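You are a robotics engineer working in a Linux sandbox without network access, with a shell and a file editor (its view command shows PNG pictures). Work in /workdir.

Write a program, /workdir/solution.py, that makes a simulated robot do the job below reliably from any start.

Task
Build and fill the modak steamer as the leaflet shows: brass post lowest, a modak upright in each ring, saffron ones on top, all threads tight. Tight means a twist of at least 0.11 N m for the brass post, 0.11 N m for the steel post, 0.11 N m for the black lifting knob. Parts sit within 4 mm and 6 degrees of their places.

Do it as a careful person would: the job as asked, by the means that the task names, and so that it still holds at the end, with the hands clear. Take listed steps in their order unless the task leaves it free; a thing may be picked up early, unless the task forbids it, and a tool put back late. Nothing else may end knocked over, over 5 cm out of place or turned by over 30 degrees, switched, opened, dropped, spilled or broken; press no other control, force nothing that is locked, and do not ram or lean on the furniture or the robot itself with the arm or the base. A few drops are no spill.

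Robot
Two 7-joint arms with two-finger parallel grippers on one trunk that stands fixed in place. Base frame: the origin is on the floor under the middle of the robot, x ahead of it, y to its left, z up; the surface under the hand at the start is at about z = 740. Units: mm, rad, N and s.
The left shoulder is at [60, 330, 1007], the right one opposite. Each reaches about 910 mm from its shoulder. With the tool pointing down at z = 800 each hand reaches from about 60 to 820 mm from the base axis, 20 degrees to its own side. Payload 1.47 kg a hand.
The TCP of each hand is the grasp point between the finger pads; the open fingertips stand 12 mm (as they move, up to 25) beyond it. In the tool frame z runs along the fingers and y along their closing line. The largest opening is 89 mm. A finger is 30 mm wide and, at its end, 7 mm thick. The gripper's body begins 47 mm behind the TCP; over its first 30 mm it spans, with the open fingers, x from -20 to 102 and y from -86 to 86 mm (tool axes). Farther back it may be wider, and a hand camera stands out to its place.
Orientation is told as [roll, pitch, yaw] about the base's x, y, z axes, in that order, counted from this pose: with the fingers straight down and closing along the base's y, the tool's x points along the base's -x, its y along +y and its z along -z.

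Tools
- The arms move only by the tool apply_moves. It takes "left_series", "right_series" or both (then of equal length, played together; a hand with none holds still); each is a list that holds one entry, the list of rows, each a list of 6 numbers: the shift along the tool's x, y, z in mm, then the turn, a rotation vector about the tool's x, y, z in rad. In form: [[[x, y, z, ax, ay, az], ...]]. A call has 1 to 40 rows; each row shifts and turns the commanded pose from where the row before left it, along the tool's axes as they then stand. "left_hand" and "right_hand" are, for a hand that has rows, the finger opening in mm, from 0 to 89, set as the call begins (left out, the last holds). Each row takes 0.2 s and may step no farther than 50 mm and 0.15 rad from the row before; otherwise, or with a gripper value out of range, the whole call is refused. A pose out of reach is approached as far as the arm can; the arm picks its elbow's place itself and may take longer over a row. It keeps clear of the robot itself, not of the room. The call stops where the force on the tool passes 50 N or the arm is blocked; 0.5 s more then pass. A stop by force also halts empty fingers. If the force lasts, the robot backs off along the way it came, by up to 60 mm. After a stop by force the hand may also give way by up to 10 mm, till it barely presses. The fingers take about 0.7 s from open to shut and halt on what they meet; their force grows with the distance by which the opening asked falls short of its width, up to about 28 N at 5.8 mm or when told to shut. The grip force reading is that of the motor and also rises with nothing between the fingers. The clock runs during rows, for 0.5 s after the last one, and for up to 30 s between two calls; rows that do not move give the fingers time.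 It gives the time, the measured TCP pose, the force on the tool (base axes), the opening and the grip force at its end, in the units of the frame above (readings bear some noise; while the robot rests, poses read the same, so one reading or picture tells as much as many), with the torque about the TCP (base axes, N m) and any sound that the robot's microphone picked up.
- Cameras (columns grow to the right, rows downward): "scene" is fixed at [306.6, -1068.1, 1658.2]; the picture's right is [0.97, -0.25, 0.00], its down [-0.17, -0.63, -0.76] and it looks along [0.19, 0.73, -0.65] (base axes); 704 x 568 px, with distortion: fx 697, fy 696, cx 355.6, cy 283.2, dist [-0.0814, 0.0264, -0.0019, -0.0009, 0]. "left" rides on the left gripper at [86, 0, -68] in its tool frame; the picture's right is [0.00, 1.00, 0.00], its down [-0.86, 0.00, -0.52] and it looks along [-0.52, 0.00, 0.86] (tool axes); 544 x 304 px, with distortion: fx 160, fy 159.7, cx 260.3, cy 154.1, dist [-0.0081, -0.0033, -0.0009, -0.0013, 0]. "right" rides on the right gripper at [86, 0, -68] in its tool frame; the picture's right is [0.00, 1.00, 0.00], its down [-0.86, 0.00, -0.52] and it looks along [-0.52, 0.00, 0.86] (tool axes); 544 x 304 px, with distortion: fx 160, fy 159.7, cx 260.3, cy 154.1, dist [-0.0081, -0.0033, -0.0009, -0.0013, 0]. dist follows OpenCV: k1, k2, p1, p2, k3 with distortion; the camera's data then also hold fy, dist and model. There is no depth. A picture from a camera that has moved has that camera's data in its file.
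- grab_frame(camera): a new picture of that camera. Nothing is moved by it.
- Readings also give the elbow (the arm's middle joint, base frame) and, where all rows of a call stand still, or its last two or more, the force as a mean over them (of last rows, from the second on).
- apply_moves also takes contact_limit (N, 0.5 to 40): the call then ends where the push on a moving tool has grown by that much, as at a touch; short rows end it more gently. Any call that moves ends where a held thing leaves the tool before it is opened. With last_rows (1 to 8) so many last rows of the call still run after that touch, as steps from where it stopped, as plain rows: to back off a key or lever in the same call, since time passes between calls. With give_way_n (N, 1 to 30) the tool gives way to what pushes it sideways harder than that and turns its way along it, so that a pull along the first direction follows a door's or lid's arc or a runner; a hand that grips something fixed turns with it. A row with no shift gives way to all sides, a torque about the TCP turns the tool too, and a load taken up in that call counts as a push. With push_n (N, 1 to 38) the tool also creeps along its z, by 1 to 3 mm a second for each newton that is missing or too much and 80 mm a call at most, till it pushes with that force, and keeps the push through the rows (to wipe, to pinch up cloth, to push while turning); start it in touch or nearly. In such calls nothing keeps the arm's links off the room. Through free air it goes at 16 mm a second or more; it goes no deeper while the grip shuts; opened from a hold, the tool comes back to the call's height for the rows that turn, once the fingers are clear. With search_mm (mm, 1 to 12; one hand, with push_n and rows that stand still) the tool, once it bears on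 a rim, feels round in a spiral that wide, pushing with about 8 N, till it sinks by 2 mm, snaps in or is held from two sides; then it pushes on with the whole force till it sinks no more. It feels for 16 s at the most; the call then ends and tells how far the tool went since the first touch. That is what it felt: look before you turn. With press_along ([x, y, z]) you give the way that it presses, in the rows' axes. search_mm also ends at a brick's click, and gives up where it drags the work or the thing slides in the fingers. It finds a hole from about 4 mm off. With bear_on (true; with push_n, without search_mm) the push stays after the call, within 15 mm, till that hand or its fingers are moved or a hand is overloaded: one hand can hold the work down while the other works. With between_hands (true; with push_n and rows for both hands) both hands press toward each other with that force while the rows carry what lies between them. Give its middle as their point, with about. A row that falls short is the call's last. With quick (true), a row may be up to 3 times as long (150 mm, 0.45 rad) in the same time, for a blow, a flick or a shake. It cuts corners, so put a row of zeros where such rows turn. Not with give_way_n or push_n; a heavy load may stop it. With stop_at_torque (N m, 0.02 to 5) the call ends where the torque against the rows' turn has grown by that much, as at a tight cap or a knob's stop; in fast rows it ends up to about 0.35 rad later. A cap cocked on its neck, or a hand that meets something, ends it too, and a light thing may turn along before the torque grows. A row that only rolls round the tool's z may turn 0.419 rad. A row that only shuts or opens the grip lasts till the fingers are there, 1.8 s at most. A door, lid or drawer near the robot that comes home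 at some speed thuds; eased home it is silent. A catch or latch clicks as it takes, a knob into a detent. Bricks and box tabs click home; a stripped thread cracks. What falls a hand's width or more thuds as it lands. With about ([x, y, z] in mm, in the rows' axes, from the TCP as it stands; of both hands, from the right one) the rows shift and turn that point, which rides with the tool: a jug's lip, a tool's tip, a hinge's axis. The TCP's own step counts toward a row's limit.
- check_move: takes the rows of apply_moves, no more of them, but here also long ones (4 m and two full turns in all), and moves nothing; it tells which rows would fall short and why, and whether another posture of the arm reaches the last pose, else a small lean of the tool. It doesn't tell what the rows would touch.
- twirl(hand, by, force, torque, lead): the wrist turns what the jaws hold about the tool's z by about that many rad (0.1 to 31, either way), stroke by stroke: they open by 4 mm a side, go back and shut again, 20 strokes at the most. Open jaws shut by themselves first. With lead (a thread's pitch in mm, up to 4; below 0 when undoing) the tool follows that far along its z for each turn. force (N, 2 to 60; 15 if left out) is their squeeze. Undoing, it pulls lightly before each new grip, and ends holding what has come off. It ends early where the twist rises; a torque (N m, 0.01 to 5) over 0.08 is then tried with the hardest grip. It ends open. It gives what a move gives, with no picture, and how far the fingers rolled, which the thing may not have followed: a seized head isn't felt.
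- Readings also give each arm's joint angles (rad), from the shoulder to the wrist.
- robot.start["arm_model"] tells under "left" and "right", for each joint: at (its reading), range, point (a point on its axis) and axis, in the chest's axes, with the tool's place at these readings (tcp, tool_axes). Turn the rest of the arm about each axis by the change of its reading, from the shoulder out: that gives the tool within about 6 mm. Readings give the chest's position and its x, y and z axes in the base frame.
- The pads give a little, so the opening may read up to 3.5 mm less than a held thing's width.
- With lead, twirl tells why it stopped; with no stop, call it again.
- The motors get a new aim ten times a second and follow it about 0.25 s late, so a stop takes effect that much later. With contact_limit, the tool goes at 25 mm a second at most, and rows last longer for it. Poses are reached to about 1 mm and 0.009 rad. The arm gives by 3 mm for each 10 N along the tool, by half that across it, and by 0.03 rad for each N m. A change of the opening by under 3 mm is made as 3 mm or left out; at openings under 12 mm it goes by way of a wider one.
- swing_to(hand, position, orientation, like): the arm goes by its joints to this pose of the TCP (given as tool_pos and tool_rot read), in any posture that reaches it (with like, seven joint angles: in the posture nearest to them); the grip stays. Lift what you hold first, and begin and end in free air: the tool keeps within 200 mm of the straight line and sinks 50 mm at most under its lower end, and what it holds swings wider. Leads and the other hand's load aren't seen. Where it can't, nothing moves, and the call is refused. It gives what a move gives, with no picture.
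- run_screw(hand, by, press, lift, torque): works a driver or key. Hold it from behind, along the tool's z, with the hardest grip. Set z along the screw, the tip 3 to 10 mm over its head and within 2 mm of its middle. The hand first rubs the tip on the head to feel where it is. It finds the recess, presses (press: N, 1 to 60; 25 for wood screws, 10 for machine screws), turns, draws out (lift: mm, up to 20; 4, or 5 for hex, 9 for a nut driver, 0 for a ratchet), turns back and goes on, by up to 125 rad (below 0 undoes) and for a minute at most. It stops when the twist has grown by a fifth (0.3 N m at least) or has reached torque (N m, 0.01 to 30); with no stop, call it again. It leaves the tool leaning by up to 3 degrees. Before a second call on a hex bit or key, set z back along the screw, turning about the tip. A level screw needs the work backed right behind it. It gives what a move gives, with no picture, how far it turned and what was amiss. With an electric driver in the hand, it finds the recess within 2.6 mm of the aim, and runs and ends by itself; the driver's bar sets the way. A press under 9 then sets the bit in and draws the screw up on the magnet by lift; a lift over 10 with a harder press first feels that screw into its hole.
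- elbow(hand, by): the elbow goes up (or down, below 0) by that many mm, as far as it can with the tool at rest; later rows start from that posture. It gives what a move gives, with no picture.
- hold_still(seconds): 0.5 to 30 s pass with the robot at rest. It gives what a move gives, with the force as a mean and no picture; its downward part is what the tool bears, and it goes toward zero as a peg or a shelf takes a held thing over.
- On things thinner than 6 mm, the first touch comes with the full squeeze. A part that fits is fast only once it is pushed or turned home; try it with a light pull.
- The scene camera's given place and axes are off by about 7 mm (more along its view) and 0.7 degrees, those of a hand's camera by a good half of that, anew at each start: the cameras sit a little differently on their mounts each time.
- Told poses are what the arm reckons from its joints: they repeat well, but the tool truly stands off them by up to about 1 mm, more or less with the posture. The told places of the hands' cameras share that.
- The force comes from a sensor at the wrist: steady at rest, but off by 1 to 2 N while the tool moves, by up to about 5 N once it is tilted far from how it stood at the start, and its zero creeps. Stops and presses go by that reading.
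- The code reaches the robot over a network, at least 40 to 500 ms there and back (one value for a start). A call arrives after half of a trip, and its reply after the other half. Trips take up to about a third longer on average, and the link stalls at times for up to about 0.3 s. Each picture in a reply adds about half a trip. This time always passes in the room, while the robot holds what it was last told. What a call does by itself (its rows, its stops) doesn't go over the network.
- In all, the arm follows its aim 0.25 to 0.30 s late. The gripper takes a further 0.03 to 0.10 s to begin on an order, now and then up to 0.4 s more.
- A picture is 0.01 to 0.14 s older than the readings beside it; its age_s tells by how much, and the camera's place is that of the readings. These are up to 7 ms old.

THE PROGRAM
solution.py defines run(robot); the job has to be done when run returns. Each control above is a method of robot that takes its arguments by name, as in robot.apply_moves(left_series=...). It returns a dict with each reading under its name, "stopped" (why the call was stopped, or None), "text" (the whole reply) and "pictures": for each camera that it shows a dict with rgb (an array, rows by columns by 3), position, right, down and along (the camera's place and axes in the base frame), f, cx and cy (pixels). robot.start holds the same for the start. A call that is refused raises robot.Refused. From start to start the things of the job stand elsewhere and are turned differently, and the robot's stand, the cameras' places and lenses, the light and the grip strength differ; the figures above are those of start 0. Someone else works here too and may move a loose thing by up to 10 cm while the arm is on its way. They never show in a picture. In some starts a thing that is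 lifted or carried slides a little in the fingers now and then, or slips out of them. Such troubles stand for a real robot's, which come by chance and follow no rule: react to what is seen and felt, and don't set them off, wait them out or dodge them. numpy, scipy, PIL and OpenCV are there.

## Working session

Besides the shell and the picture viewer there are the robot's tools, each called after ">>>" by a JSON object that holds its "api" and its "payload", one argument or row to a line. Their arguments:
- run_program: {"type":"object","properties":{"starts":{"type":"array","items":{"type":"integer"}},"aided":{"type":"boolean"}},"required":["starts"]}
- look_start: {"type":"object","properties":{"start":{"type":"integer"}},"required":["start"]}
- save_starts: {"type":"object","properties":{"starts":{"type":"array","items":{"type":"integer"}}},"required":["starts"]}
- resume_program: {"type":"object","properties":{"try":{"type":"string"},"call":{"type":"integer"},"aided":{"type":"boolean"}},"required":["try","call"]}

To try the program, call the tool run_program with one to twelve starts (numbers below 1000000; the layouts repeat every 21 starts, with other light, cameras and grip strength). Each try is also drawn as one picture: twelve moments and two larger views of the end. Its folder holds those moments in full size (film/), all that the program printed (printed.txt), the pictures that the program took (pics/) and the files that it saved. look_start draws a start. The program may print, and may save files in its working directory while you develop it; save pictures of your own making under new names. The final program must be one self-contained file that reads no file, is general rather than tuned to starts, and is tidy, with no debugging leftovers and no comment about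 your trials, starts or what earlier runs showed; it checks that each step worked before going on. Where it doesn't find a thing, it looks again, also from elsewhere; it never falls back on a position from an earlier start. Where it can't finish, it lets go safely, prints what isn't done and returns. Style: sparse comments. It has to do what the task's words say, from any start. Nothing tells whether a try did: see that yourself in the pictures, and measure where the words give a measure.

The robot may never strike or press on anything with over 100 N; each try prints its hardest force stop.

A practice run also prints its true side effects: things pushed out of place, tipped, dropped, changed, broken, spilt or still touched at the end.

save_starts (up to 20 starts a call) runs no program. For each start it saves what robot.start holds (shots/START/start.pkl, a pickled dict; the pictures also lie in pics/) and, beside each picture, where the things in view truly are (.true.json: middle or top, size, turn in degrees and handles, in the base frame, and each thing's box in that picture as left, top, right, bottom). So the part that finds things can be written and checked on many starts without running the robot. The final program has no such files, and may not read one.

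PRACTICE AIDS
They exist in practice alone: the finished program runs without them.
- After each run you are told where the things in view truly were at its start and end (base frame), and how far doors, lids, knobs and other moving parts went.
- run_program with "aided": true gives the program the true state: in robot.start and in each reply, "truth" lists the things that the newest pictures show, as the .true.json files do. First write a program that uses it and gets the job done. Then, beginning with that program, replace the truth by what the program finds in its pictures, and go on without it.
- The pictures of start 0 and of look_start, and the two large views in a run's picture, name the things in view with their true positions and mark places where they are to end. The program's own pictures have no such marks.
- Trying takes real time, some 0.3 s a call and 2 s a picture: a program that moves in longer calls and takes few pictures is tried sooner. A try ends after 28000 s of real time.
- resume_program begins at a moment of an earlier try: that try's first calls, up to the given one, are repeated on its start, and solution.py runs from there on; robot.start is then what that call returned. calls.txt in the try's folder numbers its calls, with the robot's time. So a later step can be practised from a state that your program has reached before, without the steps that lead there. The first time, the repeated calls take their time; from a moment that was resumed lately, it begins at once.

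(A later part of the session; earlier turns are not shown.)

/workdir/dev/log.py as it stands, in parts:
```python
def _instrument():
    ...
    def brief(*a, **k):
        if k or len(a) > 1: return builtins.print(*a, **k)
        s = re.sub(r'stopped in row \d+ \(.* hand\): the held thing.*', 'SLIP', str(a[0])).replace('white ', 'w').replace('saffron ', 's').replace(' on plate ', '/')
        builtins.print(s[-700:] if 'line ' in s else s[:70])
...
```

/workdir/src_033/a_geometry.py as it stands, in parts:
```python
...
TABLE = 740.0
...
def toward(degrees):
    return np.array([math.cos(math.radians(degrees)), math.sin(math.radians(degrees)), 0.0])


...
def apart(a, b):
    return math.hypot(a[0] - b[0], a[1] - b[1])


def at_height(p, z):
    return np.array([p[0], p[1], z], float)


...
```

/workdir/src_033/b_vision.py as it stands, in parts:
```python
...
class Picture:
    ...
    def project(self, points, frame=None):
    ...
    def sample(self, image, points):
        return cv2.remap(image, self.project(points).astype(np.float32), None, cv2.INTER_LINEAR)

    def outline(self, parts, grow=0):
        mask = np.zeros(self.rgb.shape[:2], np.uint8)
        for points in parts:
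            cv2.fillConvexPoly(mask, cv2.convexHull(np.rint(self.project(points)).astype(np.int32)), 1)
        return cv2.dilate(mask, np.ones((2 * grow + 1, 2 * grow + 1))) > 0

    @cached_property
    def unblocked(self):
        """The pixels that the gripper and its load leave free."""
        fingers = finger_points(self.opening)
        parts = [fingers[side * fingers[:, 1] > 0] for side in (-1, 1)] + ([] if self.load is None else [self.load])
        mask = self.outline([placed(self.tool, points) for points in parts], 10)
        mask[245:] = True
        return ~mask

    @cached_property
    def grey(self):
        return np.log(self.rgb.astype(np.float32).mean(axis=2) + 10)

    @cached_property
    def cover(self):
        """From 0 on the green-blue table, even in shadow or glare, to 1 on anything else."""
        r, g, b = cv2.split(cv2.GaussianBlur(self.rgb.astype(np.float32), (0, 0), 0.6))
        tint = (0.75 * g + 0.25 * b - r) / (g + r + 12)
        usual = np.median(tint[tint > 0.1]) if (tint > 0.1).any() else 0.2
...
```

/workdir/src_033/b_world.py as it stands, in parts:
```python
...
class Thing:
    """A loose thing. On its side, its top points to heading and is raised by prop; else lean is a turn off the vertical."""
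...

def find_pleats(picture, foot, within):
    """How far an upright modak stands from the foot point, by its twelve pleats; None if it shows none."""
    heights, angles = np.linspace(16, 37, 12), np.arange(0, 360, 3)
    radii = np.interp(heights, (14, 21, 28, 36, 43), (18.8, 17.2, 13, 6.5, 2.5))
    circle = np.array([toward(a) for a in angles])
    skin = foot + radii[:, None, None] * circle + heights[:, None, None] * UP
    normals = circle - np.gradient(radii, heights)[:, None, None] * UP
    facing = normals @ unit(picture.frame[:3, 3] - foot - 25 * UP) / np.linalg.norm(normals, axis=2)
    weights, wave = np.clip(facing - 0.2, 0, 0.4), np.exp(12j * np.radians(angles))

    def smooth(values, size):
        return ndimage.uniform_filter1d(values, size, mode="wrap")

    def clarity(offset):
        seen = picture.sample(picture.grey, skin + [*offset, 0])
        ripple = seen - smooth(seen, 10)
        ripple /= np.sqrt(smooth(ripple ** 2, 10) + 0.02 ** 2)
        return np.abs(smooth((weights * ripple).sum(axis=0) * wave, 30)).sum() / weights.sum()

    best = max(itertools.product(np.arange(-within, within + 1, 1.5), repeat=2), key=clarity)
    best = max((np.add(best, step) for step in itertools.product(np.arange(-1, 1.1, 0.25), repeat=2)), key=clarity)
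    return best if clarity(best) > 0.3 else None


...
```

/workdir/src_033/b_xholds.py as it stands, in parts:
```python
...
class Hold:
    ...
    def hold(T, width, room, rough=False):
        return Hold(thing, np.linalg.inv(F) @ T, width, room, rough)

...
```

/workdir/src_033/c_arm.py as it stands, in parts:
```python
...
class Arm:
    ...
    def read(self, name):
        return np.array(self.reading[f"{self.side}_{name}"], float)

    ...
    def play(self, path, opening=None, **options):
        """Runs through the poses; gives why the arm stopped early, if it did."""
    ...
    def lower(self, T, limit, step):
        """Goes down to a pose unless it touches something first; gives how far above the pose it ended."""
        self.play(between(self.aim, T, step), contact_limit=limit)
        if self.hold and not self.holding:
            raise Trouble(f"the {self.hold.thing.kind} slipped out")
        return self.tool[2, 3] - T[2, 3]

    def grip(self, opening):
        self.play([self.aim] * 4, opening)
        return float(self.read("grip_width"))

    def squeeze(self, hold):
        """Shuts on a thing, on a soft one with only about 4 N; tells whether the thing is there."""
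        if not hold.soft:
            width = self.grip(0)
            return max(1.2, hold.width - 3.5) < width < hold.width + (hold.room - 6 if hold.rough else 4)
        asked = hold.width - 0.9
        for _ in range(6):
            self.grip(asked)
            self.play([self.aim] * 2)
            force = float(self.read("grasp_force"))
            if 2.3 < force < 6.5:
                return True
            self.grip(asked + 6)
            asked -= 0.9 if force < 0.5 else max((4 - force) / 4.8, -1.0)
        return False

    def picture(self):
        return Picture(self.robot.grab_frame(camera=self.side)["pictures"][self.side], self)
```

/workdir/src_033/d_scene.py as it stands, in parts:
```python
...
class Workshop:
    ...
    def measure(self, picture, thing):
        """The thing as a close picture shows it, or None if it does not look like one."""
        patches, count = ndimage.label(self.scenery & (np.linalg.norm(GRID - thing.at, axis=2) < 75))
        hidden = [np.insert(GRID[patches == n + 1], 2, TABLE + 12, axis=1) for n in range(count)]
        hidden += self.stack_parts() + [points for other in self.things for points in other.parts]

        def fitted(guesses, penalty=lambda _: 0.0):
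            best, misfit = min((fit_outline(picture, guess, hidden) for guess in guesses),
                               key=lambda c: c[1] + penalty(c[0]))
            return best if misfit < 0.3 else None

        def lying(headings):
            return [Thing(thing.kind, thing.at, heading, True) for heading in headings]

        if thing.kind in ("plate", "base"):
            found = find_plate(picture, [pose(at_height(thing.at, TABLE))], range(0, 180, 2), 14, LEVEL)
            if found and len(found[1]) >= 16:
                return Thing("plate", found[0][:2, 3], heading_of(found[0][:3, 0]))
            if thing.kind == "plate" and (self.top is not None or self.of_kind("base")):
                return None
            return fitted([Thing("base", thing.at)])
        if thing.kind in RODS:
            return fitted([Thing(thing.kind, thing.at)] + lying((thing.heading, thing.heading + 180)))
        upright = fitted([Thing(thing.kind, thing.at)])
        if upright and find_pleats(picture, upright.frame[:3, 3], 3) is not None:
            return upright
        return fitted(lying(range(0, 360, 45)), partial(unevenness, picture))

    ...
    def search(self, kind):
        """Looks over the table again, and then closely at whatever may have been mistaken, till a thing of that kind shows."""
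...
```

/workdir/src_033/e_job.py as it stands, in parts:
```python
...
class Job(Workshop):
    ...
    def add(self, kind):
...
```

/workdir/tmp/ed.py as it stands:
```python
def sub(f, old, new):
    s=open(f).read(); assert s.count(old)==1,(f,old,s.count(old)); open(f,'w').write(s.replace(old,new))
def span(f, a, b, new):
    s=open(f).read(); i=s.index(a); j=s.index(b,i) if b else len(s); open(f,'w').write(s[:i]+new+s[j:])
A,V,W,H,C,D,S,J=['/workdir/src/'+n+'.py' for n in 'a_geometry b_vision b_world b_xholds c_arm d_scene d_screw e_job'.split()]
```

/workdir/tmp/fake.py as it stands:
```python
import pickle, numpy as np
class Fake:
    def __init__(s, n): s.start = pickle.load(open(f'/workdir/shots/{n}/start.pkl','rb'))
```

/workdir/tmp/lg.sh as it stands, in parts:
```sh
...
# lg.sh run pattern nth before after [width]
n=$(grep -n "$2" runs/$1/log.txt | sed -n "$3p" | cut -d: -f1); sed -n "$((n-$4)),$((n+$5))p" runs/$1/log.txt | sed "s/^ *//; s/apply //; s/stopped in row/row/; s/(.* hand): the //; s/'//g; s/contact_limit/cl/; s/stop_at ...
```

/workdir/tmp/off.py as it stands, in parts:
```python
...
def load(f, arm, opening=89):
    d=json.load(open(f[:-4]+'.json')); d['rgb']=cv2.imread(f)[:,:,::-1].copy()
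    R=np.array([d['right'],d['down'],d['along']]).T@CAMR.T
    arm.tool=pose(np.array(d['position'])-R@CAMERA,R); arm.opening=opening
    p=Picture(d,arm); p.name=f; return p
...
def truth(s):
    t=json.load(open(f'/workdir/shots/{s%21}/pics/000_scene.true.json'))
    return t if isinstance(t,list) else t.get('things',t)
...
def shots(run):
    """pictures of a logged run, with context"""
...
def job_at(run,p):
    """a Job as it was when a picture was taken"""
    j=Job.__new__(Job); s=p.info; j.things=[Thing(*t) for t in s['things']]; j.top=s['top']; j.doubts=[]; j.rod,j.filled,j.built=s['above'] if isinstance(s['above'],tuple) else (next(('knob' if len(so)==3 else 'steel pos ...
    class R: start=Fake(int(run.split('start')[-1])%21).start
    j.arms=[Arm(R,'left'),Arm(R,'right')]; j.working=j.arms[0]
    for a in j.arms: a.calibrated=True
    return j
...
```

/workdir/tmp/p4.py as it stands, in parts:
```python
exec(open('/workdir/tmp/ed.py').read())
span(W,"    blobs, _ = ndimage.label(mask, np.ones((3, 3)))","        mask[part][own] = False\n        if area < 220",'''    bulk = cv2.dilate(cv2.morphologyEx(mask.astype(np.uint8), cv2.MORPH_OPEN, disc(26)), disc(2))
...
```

```bash
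cd /workdir; python3 - <<'E'
exec(open('tmp/ed.py').read())
span(C,'    def squeeze(self, hold):','    def picture(self):','''    def squeeze(self, hold):
        """Shuts on a thing, on a soft one with only about 5 N; tells whether the thing is there."""
        if not hold.soft:
            width = self.grip(0)
            return max(1.2, hold.width - 3.5) < width < hold.width + (hold.room - 6 if hold.rough else 4)
        # Jaws that stop less than 2 mm short of their order hunt for it, and that dents a modak.
        asked = 35.7
        for _ in range(3):
            self.grip(asked)
            self.play([self.aim] * 2)
            force = float(self.read("grasp_force"))
            if 2.3 < force < 8:
                return True
            self.grip(hold.opening)
            asked -= (5.5 - force) / 2.2
        return False

''')
E
sed -n '/def squeeze/,/def picture/p' src/c_arm.py; cat runs/033_start37/printed.txt | uniq -c; sed -n '1,400p' runs/033_start37/log.txt | grep -v "^ *#.* pic\|^ *#[0-9]* swing" | sed "s/^ *//; s/apply //; s/stopped in row/row/; s/(.* hand): the //; s/'//g; s/contact_limit/cl/; s/  */ /g; s/ Tz [-0-9.]*//; s/left_hand\|right_hand/h/" | cut -c1-120 | sed -n '30,125p'
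```

```text
    def squeeze(self, hold):
        """Shuts on a thing, on a soft one with only about 5 N; tells whether the thing is there."""
        if not hold.soft:
            width = self.grip(0)
            return max(1.2, hold.width - 3.5) < width < hold.width + (hold.room - 6 if hold.rough else 4)
        # Jaws that stop less than 2 mm short of their order hunt for it, and that dents a modak.
        asked = 35.7
        for _ in range(3):
            self.grip(asked)
            self.play([self.aim] * 2)
            force = float(self.read("grasp_force"))
            if 2.3 < force < 8:
                return True
            self.grip(hold.opening)
            asked -= (5.5 - force) / 2.2
        return False

    def picture(self):
      2 plate: the plate did not go over the stud
      1 plate: the plate rests on the stud
      3 plate: the plate did not go over the stud
      1 plate: the plate rests on the stud
      2 plate: SLIP
      1 plate: the plate rests on the stud
      1 not done: plate, brass post, wmodak, wmodak, wmodak, wmodak, plate, st
      1 calls 734 pics 134 t 1178.3
> survey left .
< survey .
> add_plate
> park .
#35 l 14 [374.0, 575.6, 1069.8] F [0.1, 0.2, 0.1] w 89.0 0.1 t63 
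> inspect left base@590.4,79.1 h0
#37 l 14 [526.6, 108.6, 854.9] F [0.1, 0.1, 0.2] w 89.0 0.1 t68 
holes None
fit base@502.3,36.7 h0 0.003
< inspect base@502.3,36.7 h0
> fetch plate .
> inspect left plate@507.1,311.1 h0
#39 l 7 [437.8, 314.8, 855.9] F [0.1, 0.2, 0.3] w 89.0 0.0 t71 
holes (40, T[506.02 310.93 740. ][ 0. 0. 127.6])
< inspect plate@506.0,310.9 h128
> plan plate@506.0,310.9 h128 .
< plan plan(left tilt 0 w3 -> None)
> pick left hold(plate@506.0,310.9 h128 w3)
#41 l 4 {h: 20.2} [438.1, 314.5, 855.9] F [0.2, 0.1, 0.3] w 19.5 0.0 t74 
#42 l 5 [515.8, 387.9, 796.3] F [0.1, 0.2, 0.2] w 19.5 0.0 t75 
holes (38, T[506.35 310.47 740. ][ 0. 0. 127.7])
#44 l 6 {cl: 3} [515.8, 387.3, 771.0] F [0.2, 0.1, 0.2] w 19.5 0.1 t77 
#45 l 4 {h: 0.0} [515.7, 387.2, 770.8] F [0.5, 0.0, 0.5] w 2.9 25.7 t79 
#46 l 2 [515.5, 387.0, 796.8] F [0.3, 0.3, -1.6] w 3.2 25.3 t80 
< fetch left
> plate_in_hand left
holes (39, T[507.59 312.38 763.6 ][ -1.8 -1.5 128.1])
< plate_in_hand T[507.59 312.38 763.6 ][ -1.8 -1.5 128.1]
> inspect left base@502.3,36.7 h0
#48 l 13 [444.6, 75.0, 857.4] F [0.0, 0.2, -1.5] w 3.2 25.6 t85 
holes None
fit base@494.8,39.5 h0 0.063
< inspect base@494.8,39.5 h0
#50 l 6 [547.9, 94.9, 827.8] F [0.2, 0.2, -1.8] w 3.2 25.9 t87 
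> plate_in_hand left
holes (39, T[494.96 40.82 797.17][-0.6 -0.2 90.1])
< plate_in_hand T[494.96 40.82 797.17][-0.6 -0.2 90.1]
#52 l 1 [548.5, 93.4, 828.8] F [0.1, 0.4, -1.6] w 3.2 25.6 t89 
> seat left T[548.22 93.52 801.93][ 2.8 -0.3 134.6] . 7
#53 l 2 {cl: 3} [547.6, 93.7, 821.3] F [0.2, 0.0, -1.4] w 3.2 25.3 t90 
#54 l 23 {cl: 2.5} [548.2, 94.1, 813.7] F [0.1, 0.2, -0.6] w 2.9 25.4 t93 STOP row 10 force on the tool changed by as mu
#55 l 1 [548.6, 93.4, 823.1] F [0.0, 0.1, -2.0] w 3.2 25.1 t94 
#56 l 1 {cl: 3} [548.2, 94.6, 821.1] F [0.1, -0.1, -1.6] w 3.2 25.2 t95 
#57 l 23 {cl: 2.5} [547.5, 94.1, 813.3] F [0.1, 0.2, -0.4] w 2.9 25.1 t97 STOP row 10 force on the tool changed by as mu
#58 l 1 [547.0, 95.1, 823.4] F [0.2, 0.3, -1.7] w 3.2 25.4 t98 
#59 l 1 {cl: 3} [548.9, 92.2, 821.1] F [0.1, 0.0, -1.5] w 3.2 25.5 t99 
#60 l 23 {cl: 2.5} [549.0, 92.1, 814.8] F [-0.1, -0.1, -0.8] w 3.2 25.2 t102 STOP row 10 force on the tool changed by as
#61 l 1 [548.6, 92.4, 824.5] F [0.2, -0.2, -1.6] w 3.2 25.3 t103 
#62 l 1 {cl: 3} [546.7, 94.1, 820.2] F [0.3, -0.1, -1.6] w 3.2 25.9 t104 
#63 l 22 {cl: 2.5} [546.6, 93.3, 814.2] F [-0.2, 0.1, -0.3] w 2.9 25.3 t106 STOP row 10 force on the tool changed by as 
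#64 l 1 [546.1, 94.3, 824.0] F [0.2, 0.0, -1.7] w 3.2 25.4 t107 
#65 l 1 {cl: 3} [547.0, 92.5, 820.3] F [0.1, 0.0, -1.7] w 3.2 25.9 t108 
#66 l 22 {cl: 2.5} [547.5, 92.4, 813.7] F [0.3, -0.2, -0.6] w 2.9 24.8 t111 STOP row 9 force on the tool changed by as m
#67 l 1 [547.2, 92.0, 823.9] F [0.3, 0.0, -1.7] w 3.2 25.9 t112 
#68 l 1 {cl: 3} [549.5, 94.7, 821.2] F [0.2, 0.0, -1.4] w 3.2 25.3 t112 
#69 l 23 {cl: 2.5} [549.0, 94.4, 813.5] F [0.0, -0.1, -0.3] w 2.9 25.7 t115 STOP row 11 force on the tool changed by as 
#70 l 1 [549.1, 94.9, 823.6] F [0.2, -0.4, -1.7] w 3.2 25.4 t116 
#71 l 1 {cl: 3} [549.5, 93.6, 821.1] F [0.0, 0.0, -1.6] w 3.2 25.4 t117 
#72 l 23 {cl: 2.5} [549.4, 92.9, 814.0] F [0.0, -0.2, -0.8] w 2.9 25.6 t120 STOP row 10 force on the tool changed by as 
#73 l 1 [548.9, 94.2, 823.5] F [-0.2, 0.4, -2.0] w 3.2 25.5 t121 
#74 l 1 {cl: 3} [546.1, 95.0, 820.8] F [0.2, 0.0, -1.8] w 3.2 25.5 t122 
#75 l 22 {cl: 2.5} [546.2, 94.7, 814.7] F [0.2, -0.2, -1.0] w 2.9 24.5 t124 STOP row 9 force on the tool changed by as m
#76 l 1 [545.8, 95.5, 823.8] F [0.2, 0.1, -1.7] w 3.2 25.9 t125 
#77 l 1 {cl: 3} [546.3, 92.2, 821.4] F [0.2, 0.1, -1.5] w 3.2 25.3 t126 
#78 l 23 {cl: 2.5} [545.8, 92.1, 814.1] F [0.1, -0.1, -0.7] w 2.9 25.5 t128 STOP row 10 force on the tool changed by as 
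#79 l 1 [546.0, 92.5, 823.7] F [0.1, -0.1, -2.0] w 3.2 25.3 t129 
#80 l 2 {cl: 3} [548.2, 96.1, 821.3] F [0.2, 0.0, -1.4] w 3.2 25.2 t131 
#81 l 23 {cl: 2.5} [547.8, 95.3, 814.2] F [-0.1, -0.2, -0.3] w 2.9 25.4 t133 STOP row 10 force on the tool changed by as
#82 l 1 [548.1, 95.9, 823.4] F [0.1, 0.1, -1.6] w 3.2 26.1 t134 
#83 l 2 {cl: 3} [548.4, 91.2, 820.7] F [0.1, -0.1, -1.6] w 3.2 25.3 t135 
#84 l 22 {cl: 2.5} [548.2, 90.7, 815.0] F [0.1, 0.2, -1.0] w 3.2 25.9 t138 STOP row 9 force on the tool changed by as mu
#85 l 1 [548.1, 91.4, 824.7] F [0.0, 0.0, -1.7] w 3.2 25.5 t138 
#86 l 2 {cl: 3} [550.0, 95.5, 821.2] F [0.3, -0.2, -1.6] w 3.2 25.5 t140 
#87 l 23 {cl: 2.5} [550.2, 95.3, 813.9] F [0.2, 0.0, -0.7] w 2.9 25.1 t142 STOP row 10 force on the tool changed by as m
#88 l 1 [549.6, 94.5, 823.9] F [0.2, 0.1, -1.7] w 3.2 25.5 t143 
#89 l 1 {cl: 3} [550.1, 92.1, 821.1] F [0.2, -0.1, -1.5] w 3.2 25.9 t144 
#90 l 23 {cl: 2.5} [550.2, 91.8, 813.6] F [0.3, 0.1, -0.5] w 2.9 24.3 t147 STOP row 10 force on the tool changed by as m
#91 l 1 [549.9, 92.1, 823.9] F [0.2, 0.1, -1.9] w 3.2 25.4 t148 
#92 l 2 {cl: 3} [546.4, 96.0, 820.9] F [0.3, -0.1, -1.6] w 3.2 25.5 t149 
#93 l 22 {cl: 2.5} [547.1, 96.1, 813.8] F [0.1, 0.0, -0.6] w 2.9 24.9 t151 STOP row 10 force on the tool changed by as m
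#94 l 1 [546.5, 95.9, 823.9] F [0.1, 0.1, -1.7] w 3.2 25.5 t152 
#95 l 2 {cl: 3} [549.5, 91.8, 820.5] F [0.2, 0.2, -1.6] w 3.2 25.6 t153 
#96 l 22 {cl: 2.5} [549.3, 91.2, 814.1] F [0.0, 0.3, -0.8] w 2.9 25.2 t156 STOP row 10 force on the tool changed by as m
#97 l 1 [549.5, 91.5, 823.8] F [0.3, 0.2, -1.7] w 3.2 25.8 t157 
#98 l 2 {cl: 3} [545.3, 93.4, 820.8] F [0.2, 0.2, -1.7] w 3.2 25.2 t158 
#99 l 22 {cl: 2.5} [546.2, 94.0, 814.2] F [0.3, 0.0, -0.6] w 2.9 25.8 t160 STOP row 9 force on the tool changed by as mu
#100 l 1 [544.9, 93.4, 824.2] F [0.2, 0.1, -1.5] w 3.2 25.3 t161 
#101 l 1 {cl: 3} [546.4, 90.7, 821.5] F [0.0, 0.2, -1.5] w 3.2 25.9 t162 
#102 l 23 {cl: 2.5} [546.8, 91.4, 814.5] F [-0.3, 0.2, -0.2] w 2.9 25.0 t165 STOP row 10 force on the tool changed by as
#103 l 1 [546.2, 90.9, 823.4] F [0.0, 0.2, -1.6] w 3.2 25.1 t166 
#104 l 2 {cl: 3} [549.4, 95.6, 821.0] F [0.0, 0.1, -1.7] w 3.2 26.0 t167 
#105 l 23 {cl: 2.5} [550.3, 96.2, 814.0] F [0.0, 0.1, -0.6] w 2.9 25.0 t170 STOP row 10 force on the tool changed by as 
#106 l 1 [549.2, 96.0, 823.3] F [0.3, 0.2, -1.8] w 3.2 25.7 t171 
#107 l 1 {cl: 3} [550.8, 93.3, 820.5] F [0.2, 0.0, -1.5] w 3.2 25.5 t171 
#108 l 22 {cl: 2.5} [551.3, 93.5, 813.9] F [0.0, 0.2, -0.5] w 2.9 25.3 t174 STOP row 10 force on the tool changed by as 
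#109 l 1 [550.3, 94.5, 823.7] F [0.0, 0.0, -1.9] w 3.2 25.5 t175 
```

```bash
cd /workdir; grep -n "fit base\|#49 pic\|#38 pic" runs/033_start37/log.txt | cut -c1-80 | head -30; cat > tmp/b37.py <<'E'
exec(open('/workdir/tmp/off.py').read())
run='/workdir/runs/033_start37'; ps=shots(run); ims=[]
for p in ps:
    if p.info['call'] in (38,49):
        j=job_at(run,p); th=Thing('base',np.array([501.,37]))
        hidden=[pts for o in j.things if o.kind!='base' for pts in o.parts]
        im=p.rgb[...,::-1].copy(); m=p.outline(th.parts).astype(np.uint8); cs,_=cv2.findContours(m,cv2.RETR_LIST,1); 
        cov=np.dstack([(p.cover*255).astype(np.uint8)]*3); cov[~p.unblocked]=(120,0,0); cov[p.outline(hidden,3),1]//=2; cv2.drawContours(cov,cs,-1,(0,0,255),1)
        ims.append(np.hstack([im,cov]))
cv2.imwrite('/workdir/tmp/o.png',np.vstack(ims))
E
python3 tmp/b37.py
```

```text
55:   #38 pic 16
57:   fit base@502.3,36.7 h0 0.003
82:   #49 pic 20
84:   fit base@494.8,39.5 h0 0.063
171:   fit base@501.7,41.9 h0 0.083
198:   fit base@494.9,39.1 h0 0.048
285:   fit base@501.8,42.6 h0 0.079
312:   fit base@494.8,39.1 h0 0.052
409:   fit base@501.1,37.0 h0 0.088
436:   fit base@494.9,46.0 h0 0.037
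523:   fit base@502.6,37.7 h0 0.066
550:   fit base@494.2,27.7 h0 0.055
637:   fit base@501.0,39.5 h0 0.078
664:   fit base@494.6,27.6 h0 0.052
774:   fit base@501.2,44.0 h0 0.065
801:   fit base@494.1,39.9 h0 0.058
841:   fit base@501.0,38.5 h0 0.082
905:   fit base@501.8,42.9 h0 0.072
969:   fit base@501.7,40.3 h0 0.078
996:   fit base@494.3,38.5 h0 0.050
```

View /workdir/tmp/o.png

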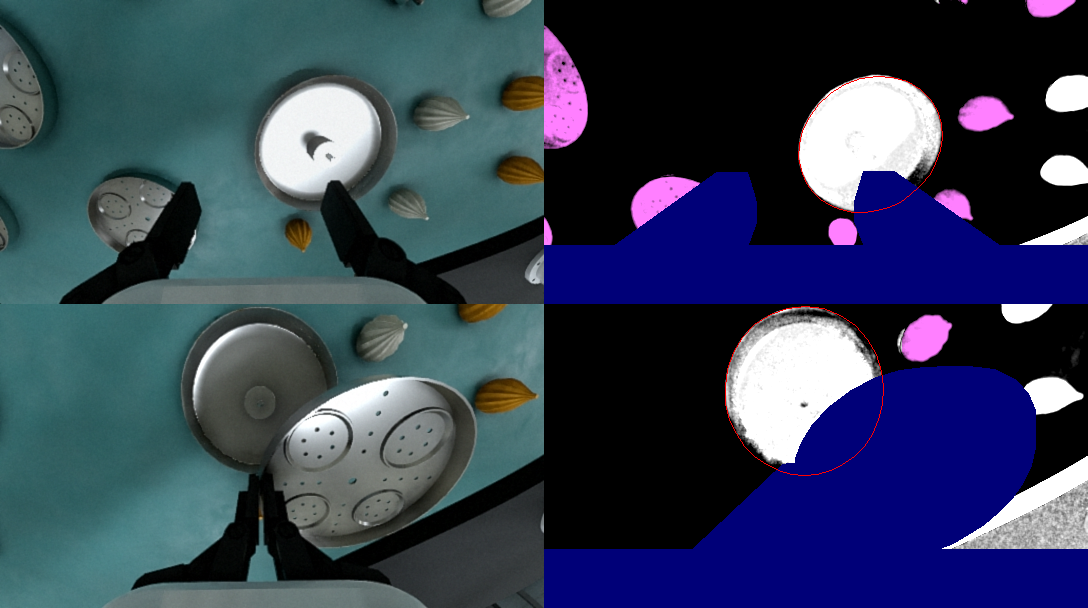

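```bash
cd /workdir; cat > tmp/basedata.py <<'E'
exec(open('/workdir/tmp/off.py').read())
import re
D=[]
for run in sorted(glob.glob('/workdir/runs/02[5-9]_*')+glob.glob('/workdir/runs/03[0-3]_*')):
    s=int(run.split('start')[-1]); 
    try: ps=shots(run)
    except Exception as e: continue
    t=[t for t in truth(s) if 'base' in t['name']][0]['centre'][:2]
    if s==37: t=[501.,37.]
    L=open(run+'/log.txt').read().split('\n'); pic=None; n=0
    for l in L:
        k=re.search(r'#\d+ pic (\d+)',l)
        if k: pic=int(k.group(1))
        m=re.search(r'fit base@([-0-9.]+),([-0-9.]+) h\S+ (\S+)',l)
        if m and float(m.group(3))<0.3:
            at=np.array([float(m.group(1)),float(m.group(2))]); p=ps[pic-1]; n+=1
            if n>6 and s!=37: continue
            try: j=job_at(run,p)
            except Exception: continue
            D.append((run,pic,at,np.array(t,float) if apart(t,at)<14 else None,float(m.group(3))))
pickle.dump(D,open('/workdir/tmp/base.pkl','wb')); print(len(D),sum(d[3] is not None for d in D))
e=np.array([d[2]-d[3] for d in D if d[3] is not None and '37' not in d[0]]); print(e.mean(0),e.std(0),np.sort(np.linalg.norm(e,axis=1))[-12:])
print(np.sort([d[4] for d in D if '37' not in d[0]])[-20:])
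E
python3 tmp/basedata.py; cat > tmp/b37.py <<'E'
exec(open('/workdir/tmp/off.py').read())
run='/workdir/runs/033_start37'; ps=shots(run); ims=[]
for p in ps:
    if p.info['call'] in (49,):
        r,g,b=cv2.split(p.rgb.astype(np.float32)); tint=(0.75*g+0.25*b-r)/(g+r+12)
        a=np.clip((tint+0.1)/0.5*255,0,255).astype(np.uint8)[:200,160:380]; c=p.rgb[:200,160:380,::-1]
        cv2.imwrite('/workdir/tmp/o.png',cv2.resize(np.hstack([np.dstack([a]*3),cv2.convertScaleAbs(c,alpha=1.8)]),None,fx=2.5,fy=2.5,interpolation=cv2.INTER_NEAREST))
        print(tint[:30,258].round(2)); print(p.rgb[:24:2,258].tolist())
E
python3 tmp/b37.py
```

```text
97 95
[ 0.02 -0.07] [1.52 1.23] [2.61 2.61 2.64 2.65 2.67 2.75 2.83 3.11 4.96 5.22 5.92 6.68]
[0.02 0.02 0.02 0.02 0.02 0.02 0.02 0.02 0.02 0.02 0.02 0.02 0.02 0.03 0.04 0.07 0.07 0.07 0.09 0.16]
[0.26 0.23 0.16 0.07 0.08 0.09 0.11 0.1  0.11 0.09 0.1  0.08 0.06 0.05 0.05 0.06 0.05 0.06 0.05 0.03 0.02 0.02 0.02 0.02 0.02 0.02 0.02 0.03 0.02 0.02]
[[50, 90, 91], [59, 84, 83], [56, 67, 65], [46, 59, 57], [43, 55, 54], [41, 52, 50], [41, 47, 45], [36, 41, 39], [36, 41, 38], [49, 54, 55], [174, 180, 182], [136, 141, 145]]
```

View /workdir/tmp/o.png

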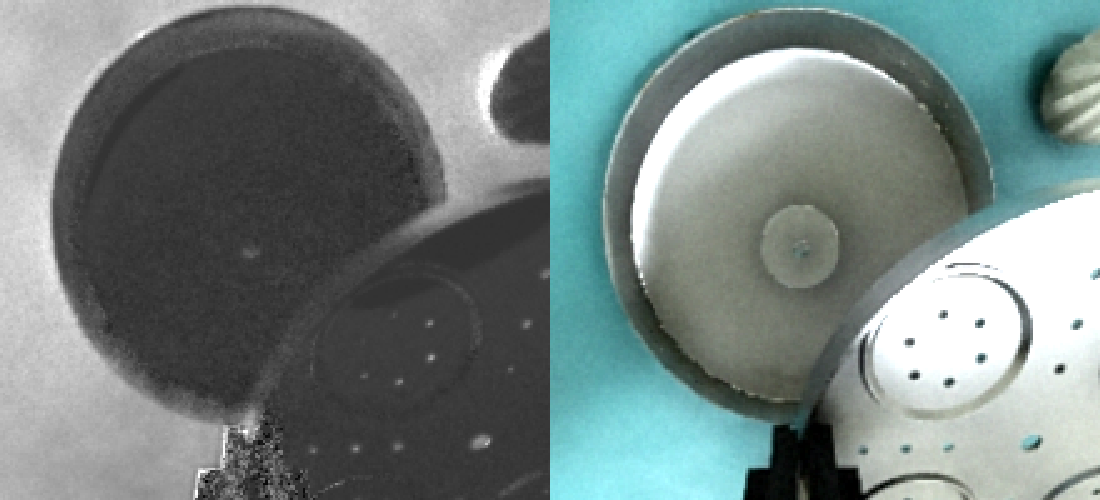

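```bash
cd /workdir; python3 - <<'E'
exec(open('tmp/ed.py').read())
sub(V,'''    @cached_property
    def cover(self):
        """From 0 on the green-blue table, even in shadow or glare, to 1 on anything else."""
        r, g, b = cv2.split(cv2.GaussianBlur(self.rgb.astype(np.float32), (0, 0), 0.6))
        tint = (0.75 * g + 0.25 * b - r) / (g + r + 12)
''','''    @cached_property
    def tint(self):
        """How green-blue each pixel is."""
        r, g, b = cv2.split(cv2.GaussianBlur(self.rgb.astype(np.float32), (0, 0), 0.6))
        return (0.75 * g + 0.25 * b - r) / (g + r + 12)

    @cached_property
    def cover(self):
        """From 0 on the green-blue table, even in shadow or glare, to 1 on anything else."""
        tint, g = self.tint, cv2.GaussianBlur(self.rgb[..., 1].astype(np.float32), (0, 0), 0.6)
''')
sub(W,'''def find_pleats(picture, foot, within):''','''def sharpest(clarity, within):
    """The level offset at which a measure is greatest."""
    best = max(itertools.product(np.arange(-within, within + 1, 1.5), repeat=2), key=clarity)
    return max((np.add(best, step) for step in itertools.product(np.arange(-1, 1.1, 0.25), repeat=2)), key=clarity)


def find_rim(picture, at):
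    """The middle of a base, from the step in colour at its rim; its shiny wall may pass for table in an outline."""
    circle = np.array([toward(a) for a in range(0, 360, 2)])
    rims = at_height(at, TABLE + 24) + np.array([81.2 * circle, 84.2 * circle])
    free = cv2.erode(picture.unblocked.astype(np.float32), np.ones((3, 3)), borderValue=0)

    def step(offset):
        inside, outside = picture.sample(picture.tint, rims + [*offset, 0])
        return ((outside - inside).clip(-0.03, 0.1) * picture.sample(free, rims + [*offset, 0]).min(axis=0)).sum()

    return at + sharpest(step, 15)


def find_pleats(picture, foot, within):''')
sub(W,'''    best = max(itertools.product(np.arange(-within, within + 1, 1.5), repeat=2), key=clarity)
    best = max((np.add(best, step) for step in itertools.product(np.arange(-1, 1.1, 0.25), repeat=2)), key=clarity)
    return best if clarity(best) > 0.3 else None''','''    best = sharpest(clarity, within)
    return best if clarity(best) > 0.3 else None''')
E
cat > tmp/base2.py <<'E'
exec(open('/workdir/tmp/off.py').read())
D=pickle.load(open('/workdir/tmp/base.pkl','rb')); last=None; E=[]; by={}
for run,pic,at,t,mis in D:
    if t is None: continue
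    if run!=last: ps=shots(run); last=run
    t0=time.time(); r=find_rim(ps[pic-1],at); dt=time.time()-t0
    E.append(np.r_[at-t,r-t]); by.setdefault(run[-11:],[]).append((r-t,ps[pic-1].load is not None))
E=np.array(E); print('old',E[:,:2].mean(0),E[:,:2].std(0),'new',E[:,2:].mean(0),E[:,2:].std(0),np.sort(np.linalg.norm(E[:,2:],axis=1))[-10:],dt)
for k,v in by.items():
    if max(np.linalg.norm(x[0]) for x in v)>1.8: print(k,*['%.1f,%.1f%s'%(*x[0],'L'*x[1]) for x in v])
E
python3 tmp/base2.py
```

```text
old [-0.46  0.29] [2.28 2.41] new [0.32 0.28] [1.95 1.4 ] [3.14 3.15 3.15 3.4  3.44 3.72 8.74 8.76 8.86 9.02] 0.0699002742767334
/025_start0 0.5,2.4 -0.7,2.3L
/025_start1 -0.1,-0.2 -0.8,-3.3L
/025_start2 0.1,-0.3 -1.4,-3.1L
/025_start4 0.9,1.2 0.2,2.4L
/025_start6 -0.5,-1.9 0.1,-0.3 -0.1,0.8 -0.4,-0.1 0.0,0.1
/028_start1 0.0,-0.2 -1.2,-2.9L
/028_start2 0.0,-1.0 -1.4,-2.8L
/028_start6 -0.8,-1.6 0.2,1.2L
/028_start7 1.6,0.2 0.1,-2.2L
/030_start9 0.2,1.1 2.5,1.0L
031_start10 2.0,-1.6 0.9,1.1 -1.0,1.4L
031_start11 2.3,-1.0 -0.9,-0.8L
031_start12 2.0,0.0 3.1,-0.0L -8.9,1.8 8.4,2.4L 8.1,3.2 8.2,3.4
031_start14 -0.7,1.3 -2.1,-1.3L
032_start19 -1.0,0.5 -0.6,-0.1 -0.7,0.5 -2.0,0.1L
032_start20 0.8,1.6 0.1,2.3 0.5,1.4 1.4,2.6L
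033_start32 -1.4,1.0 0.2,1.8L
033_start33 0.2,0.1 0.8,2.0L
033_start34 1.0,0.4 2.2,-0.6L
033_start35 0.3,-1.2 -1.0,-3.6L
033_start36 -0.4,0.8 0.1,2.7L
033_start37 2.1,-0.0 -0.4,0.5L 0.7,0.4 -0.4,0.9L 0.6,0.6 -0.4,1.1L -0.1,0.0 -0.1,1.5L 0.4,0.7 -0.3,-0.0L -0.2,1.2 -0.4,-0.1L 0.2,1.8 -0.4,1.4L 0.2,1.0 0.6,1.6 0.2,0.8 -0.7,1.0L
033_start40 1.5,-1.2 -0.2,1.5L
```

```bash
cd /workdir; cat > tmp/base3.py <<'E'
exec(open('/workdir/tmp/off.py').read())
D=pickle.load(open('/workdir/tmp/base.pkl','rb')); last=None; P=[]
for run,pic,at,t,mis in D:
    if t is None or 'start12' in run: continue
    if run!=last: ps=shots(run); last=run
    P.append((ps[pic-1],at,t))
def rim(picture, at, R, z, d=1.5):
    circle = np.array([toward(a) for a in range(0, 360, 2)])
    rims = at_height(at, TABLE + z) + np.array([(R-d) * circle, (R+d) * circle])
    free = cv2.erode(picture.unblocked.astype(np.float32), np.ones((3, 3)), borderValue=0)
    def step(offset):
        inside, outside = picture.sample(picture.tint, rims + [*offset, 0])
        return ((outside - inside).clip(-0.03, 0.1) * picture.sample(free, rims + [*offset, 0]).min(axis=0)).sum()
    b=sharpest(step, 12); return at + b, step(b)
for z in (24,):
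  for R in (79.5,80.5,81.5,82.7,83.5):
    r=[rim(p,at,R,z) for p,at,t in P]; E=np.array([a[0]-t for a,(p,at,t) in zip(r,P)]); L=np.array([p.load is not None for p,_,_ in P])
    print(z,R,'score %.2f'%np.mean([a[1] for a in r]),'free',E[~L].mean(0),E[~L].std(0),'loaded',E[L].mean(0),E[L].std(0),np.sort(np.linalg.norm(E,axis=1))[-4:])
E
python3 tmp/base3.py
```

```text
24 79.5 score 10.22 free [1.71 1.02] [2.19 2.1 ] loaded [2.23 1.14] [2.12 1.64] [6.32 6.36 6.42 6.51]
24 80.5 score 13.23 free [0.62 0.41] [0.89 1.13] loaded [1.03 0.06] [0.87 0.83] [3.69 3.81 4.16 4.27]
24 81.5 score 14.21 free [-0.07  0.08] [0.76 0.8 ] loaded [0.78 0.3 ] [1.05 1.25] [3.06 3.22 3.39 3.58]
24 82.7 score 14.16 free [0.3  0.21] [0.76 1.01] loaded [-0.17  0.13] [1.03 1.71] [3.15 3.4  3.44 3.72]
24 83.5 score 13.86 free [0.8  0.24] [0.69 0.95] loaded [-0.67 -0.47] [1.02 1.9 ] [4.17 4.2  4.38 4.62]
```

```bash
cd /workdir; python3 - <<'E'
exec(open('tmp/ed.py').read())
sub(W,'[81.2 * circle, 84.2 * circle]','[79.7 * circle, 82.7 * circle]')
sub(D,'''            return fitted([Thing("base", thing.at)])
''','''            base = fitted([Thing("base", thing.at)])
            return base and Thing("base", find_rim(picture, base.at))
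''')
E
cat runs/033_start32/printed.txt | uniq -c; grep -n "lying" runs/033_start32/log.txt | grep "inspect\|pick\|put_on" | cut -c1-110 | head -40
```

```text
      1 wmodak: the wmodak slipped out
      1 plate: SLIP
      1 plate: the plate did not come to sit over the stud
      1 moving the plate clear of the stack: the plate slipped out
      1 wmodak: SLIP
      1 wmodak: the wmodak slipped out
      2 wmodak: could not get a good hold of the wmodak
      1 wmodak: the wmodak slipped out
      1 wmodak: a modak does not stand in the middle of its ring
      1 knob: SLIP
      1 the steamer is built and filled
      1 calls 1539 pics 329 t 3192.2
157:   > inspect left brass post@696.8,6.7 h175 lying
163:   < inspect brass post@699.7,8.6 h355 lying
168:   > pick left hold(brass post@699.7,8.6 h355 lying w22)
175:   > put_on_table left brass post@456.0,-76.0 h89 lying
187:   > inspect left brass post@456.0,-76.0 h89 lying
194:   < inspect brass post@457.8,-74.2 h89 lying
197:   > pick left hold(brass post@457.8,-74.2 h89 lying w22)
901:   > inspect left steel post@468.5,190.2 h110 lying
907:   < inspect steel post@466.3,196.8 h109 lying
910:   > pick left hold(steel post@466.3,196.8 h109 lying w22)
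1158:   < inspect white modak@630.6,-61.9 h17 lying
1206:   > inspect left white modak@630.6,-61.9 h17 lying
1218:   < inspect white modak@629.9,-61.8 h23 lying
1223:   > pick left hold(white modak@629.9,-61.8 h23 lying w38)
1319:   < inspect white modak@607.1,-67.8 h366 lying
1324:   > pick left hold(white modak@607.1,-67.8 h366 lying w38)
1335:   > put_on_table left white modak@584.0,-54.0 h189 lying
1347:   > inspect left white modak@584.0,-54.0 h189 lying
1360:   < inspect white modak@582.3,-53.3 h308 lying
1368:   > inspect right white modak@582.3,-53.3 h308 lying
1380:   < inspect white modak@582.3,-54.1 h-51 lying
1385:   > pick right hold(white modak@582.3,-54.1 h-51 lying w38)
1405:   > put_on_table right white modak@582.0,-54.0 h298 lying
1419:   > inspect right white modak@582.0,-54.0 h298 lying
1432:   < inspect white modak@581.9,-54.2 h50 lying
1437:   > pick right hold(white modak@581.9,-54.2 h50 lying w38)
1457:   > put_on_table right white modak@582.0,-54.0 h298 lying
1471:   > inspect right white modak@582.0,-54.0 h298 lying
1484:   < inspect white modak@581.6,-56.0 h297 lying
1489:   > pick right hold(white modak@581.6,-56.0 h297 lying w38)
1506:   > put_on_table right white modak@582.0,-56.0 h298 lying
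1520:   > inspect right white modak@582.0,-56.0 h298 lying
1533:   < inspect white modak@581.7,-57.3 h303 lying
1538:   > pick right hold(white modak@581.7,-57.3 h303 lying w38)
1555:   > put_on_table right white modak@582.0,-56.0 h298 lying
1580:   > inspect right white modak@582.0,-56.0 h298 lying
1593:   < inspect white modak@581.3,-57.3 h301 lying
1598:   > pick right hold(white modak@581.3,-57.3 h301 lying w38)
1615:   > put_on_table right white modak@580.0,-58.0 h298 lying
1629:   > inspect right white modak@580.0,-58.0 h298 lying
```

```bash
cd /workdir; sed -n '1319,1440p' runs/033_start32/log.txt | grep -v "^ *#[0-9]* swing\|> plan\|park" | sed "s/^ *//; s/apply //; s/stopped in row/row/; s/(.* hand): the //; s/'//g; s/contact_limit/cl/; s/  */ /g; s/ Tz [-0-9.]*//; s/left_hand\|right_hand/h/; s/white modak/m/g" | grep -v "^#[0-9]* [lr] [0-9]* \[" | cut -c1-100 | awk '/^fit/{printf "%s|",$0; next}{print}' | sed 's/fit m@[-0-9.,]*//g; s/ lying//g' | head -70; grep -n "< inspect white modak@58" runs/033_start32/log.txt | cut -d: -f1 | while read n; do sed -n "1,${n}p" runs/033_start32/log.txt | grep " pic " | tail -1; done | tr '\n' ' '
```

```text
< inspect m@607.1,-67.8 h366
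< plan_aside plan(left tilt 0 w38 -> m@584.0,-54.0 h189)
< plan plan(left tilt 0 w38 -> m@584.0,-54.0 h189)
> pick left hold(m@607.1,-67.8 h366 w38)
#758 l 4 {h: 53.0} [538.6, -76.7, 816.8] F [0.0, -0.5, 0.1] w 53.2 0.1 t1564 
#760 pic 201
#761 l 8 {cl: 3} [606.5, -67.7, 776.1] F [-0.2, -0.4, 0.2] w 53.6 0.1 t1573 
#762 l 4 {h: 37.1} [606.2, -67.6, 776.2] F [-0.3, -0.3, 0.3] w 38.0 1.7 t1575 STOP row 4 held thing 
#764 l 4 {h: 43.1} [606.3, -67.6, 776.2] F [-0.1, -0.4, 0.4] w 42.8 0.1 t1578 
#765 l 4 {h: 36.52} [606.3, -67.6, 776.3] F [-0.3, -0.2, 0.2] w 37.6 3.0 t1580 
> put_on_table left m@584.0,-54.0 h189
#769 pic 202
> set_down left .
#771 l 6 {cl: 3} [584.6, -53.7, 788.2] F [0.2, -0.1, -0.5] w 37.6 3.1 t1592 
#772 l 17 {cl: 1.5} [584.9, -53.8, 776.6] F [-0.2, 0.0, 0.3] w 37.6 3.1 t1596 STOP row 15 force on t
> let_go left T[584.85 -53.87 813.26][ 0. 0. -171.2]
#773 l 4 {h: 53.0} [584.9, -53.8, 776.6] F [0.3, -0.4, 0.1] w 53.6 0.1 t1598 
< plan plan(left tilt 48 w38 -> m@584.0,-54.0 h0)
> inspect left m@584.0,-54.0 h189
#775 l 4 {h: 89.0} [585.0, -53.9, 813.1] F [-0.3, -0.4, 0.1] w 88.7 0.0 t1602 
#777 pic 203
 h0 0.227| h-52 0.083| h62 0.091| h64 0.091| h186 0.087| h187 0.086| h187 0.087| h308 0.083| h308 0.087|< inspect m@582.3,-53.3 h308
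< plan_aside plan(right tilt 0 w38 -> m@582.0,-54.0 h298)
< plan plan(right tilt 0 w38 -> m@582.0,-54.0 h298)
> inspect right m@582.3,-53.3 h308
#781 pic 204
 h0 0.234| h-51 0.095| h63 0.098| h63 0.098| h185 0.092| h186 0.092| h185 0.092| h310 0.095| h309 0.096|< inspect m@582.3,-54.1 h-51
< plan_aside plan(right tilt 0 w38 -> m@582.0,-54.0 h298)
< plan plan(right tilt 0 w38 -> m@582.0,-54.0 h298)
> pick right hold(m@582.3,-54.1 h-51 w38)
#782 r 4 {h: 53.0} [520.2, -85.9, 816.9] F [-0.8, -0.6, -1.2] w 52.8 0.1 t1619 
#784 pic 205
#785 r 8 {cl: 3} [581.5, -53.1, 775.9] F [-0.5, -0.4, -1.0] w 52.8 0.1 t1626 
#786 r 4 {h: 37.1} [581.1, -53.3, 776.5] F [-0.3, -0.7, -0.7] w 42.4 12.1 t1628 
#788 r 4 {h: 43.1} [581.1, -53.3, 776.6] F [-0.3, -0.8, -0.6] w 43.5 7.1 t1631 
#789 r 4 {h: 38.1} [581.1, -53.2, 776.8] F [-0.6, -0.8, -0.7] w 42.4 11.2 t1632 
#791 r 4 {h: 44.1} [581.0, -53.3, 776.6] F [-0.5, -0.7, -1.3] w 44.5 1.4 t1635 
#792 r 4 {h: 39.1} [581.0, -53.2, 776.9] F [-0.6, -0.3, -0.6] w 42.8 9.5 t1637 
#794 r 4 {h: 45.1} [581.0, -53.2, 775.9] F [-0.5, -0.7, -1.2] w 44.8 0.1 t1640 
#795 r 4 {h: 40.1} [581.1, -53.1, 776.2] F [-0.2, -0.4, -0.4] w 43.1 7.3 t1642 
#797 r 4 {h: 46.1} [581.0, -53.1, 776.2] F [-0.5, -0.5, -0.9] w 46.0 0.1 t1644 
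#798 r 4 {h: 40.68} [581.1, -53.1, 776.4] F [-0.1, -0.7, -0.7] w 43.1 5.2 t1646 
> put_on_table right m@582.0,-54.0 h298
#802 pic 206
> set_down right .
#804 r 5 {cl: 3} [581.1, -52.7, 788.3] F [-0.6, -0.8, -1.4] w 43.1 5.3 t1656 
#805 r 17 {cl: 1.5} [581.4, -53.0, 776.5] F [-0.8, -1.2, -0.8] w 43.1 5.2 t1660 STOP row 16 force on
> let_go right T[581.6 -53.24 813.26][ 0. 0. -62.1]
#806 r 4 {h: 53.0} [581.5, -53.0, 776.5] F [-0.7, -0.9, -1.2] w 52.8 0.1 t1662 
< plan_aside plan(right tilt 0 w38 -> m@582.0,-54.0 h298)
< plan plan(right tilt 0 w38 -> m@582.0,-54.0 h298)
> inspect right m@582.0,-54.0 h298
#808 r 4 {h: 89.0} [581.0, -52.5, 813.5] F [-0.7, -0.7, -1.4] w 88.7 0.0 t1667 
#810 pic 207
 h0 0.244| h50 0.098| h51 0.098| h50 0.098| h174 0.096| h174 0.096| h173 0.096| h299 0.101| h298 0.100|< inspect m@581.9,-54.2 h50
< plan_aside plan(right tilt 0 w38 -> m@582.0,-54.0 h298)
< plan plan(right tilt 0 w38 -> m@582.0,-54.0 h298)
> pick right hold(m@581.9,-54.2 h50 w38)
#811 r 4 {h: 53.0} [562.0, -120.2, 817.5] F [-0.2, -0.7, -1.1] w 52.8 0.0 t1673 
#813 pic 208
    #616 pic 160     #777 pic 203     #781 pic 204     #810 pic 207     #839 pic 210     #865 pic 213     #892 pic 216     #1117 pic 255     #1143 pic 258 
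```

```bash
cd /workdir; cat > tmp/crop.py <<'E'
exec(open('/workdir/tmp/off.py').read())
# crop.py run x y z pic...
run='/workdir/runs/'+sys.argv[1]; ps=shots(run); c=np.array([float(v) for v in sys.argv[2:5]]); ims=[]
for k in sys.argv[5:]:
    p=ps[int(k)-1]; u,v=p.project(c); im=cv2.getRectSubPix(p.rgb[...,::-1].copy(),(70,70),(float(u),float(v)))
    im=cv2.resize(im,None,fx=3,fy=3,interpolation=cv2.INTER_CUBIC); a=(p.project(c+[25,0,0])-[u,v])*3; cv2.arrowedLine(im,(20,20),tuple((20+a*0.25).astype(int).tolist()),(0,0,255),1); cv2.putText(im,k,(4,204),0,.5,(0,0,255)); ims.append(im)
while len(ims)%5: ims.append(ims[0]*0)
cv2.imwrite('/workdir/tmp/o.png',np.vstack([np.hstack(ims[i:i+5]) for i in range(0,len(ims),5)]))
E
python3 tmp/crop.py 033_start32 582 -54 757 203 204 205 207 210
```

```text
(no output)
```

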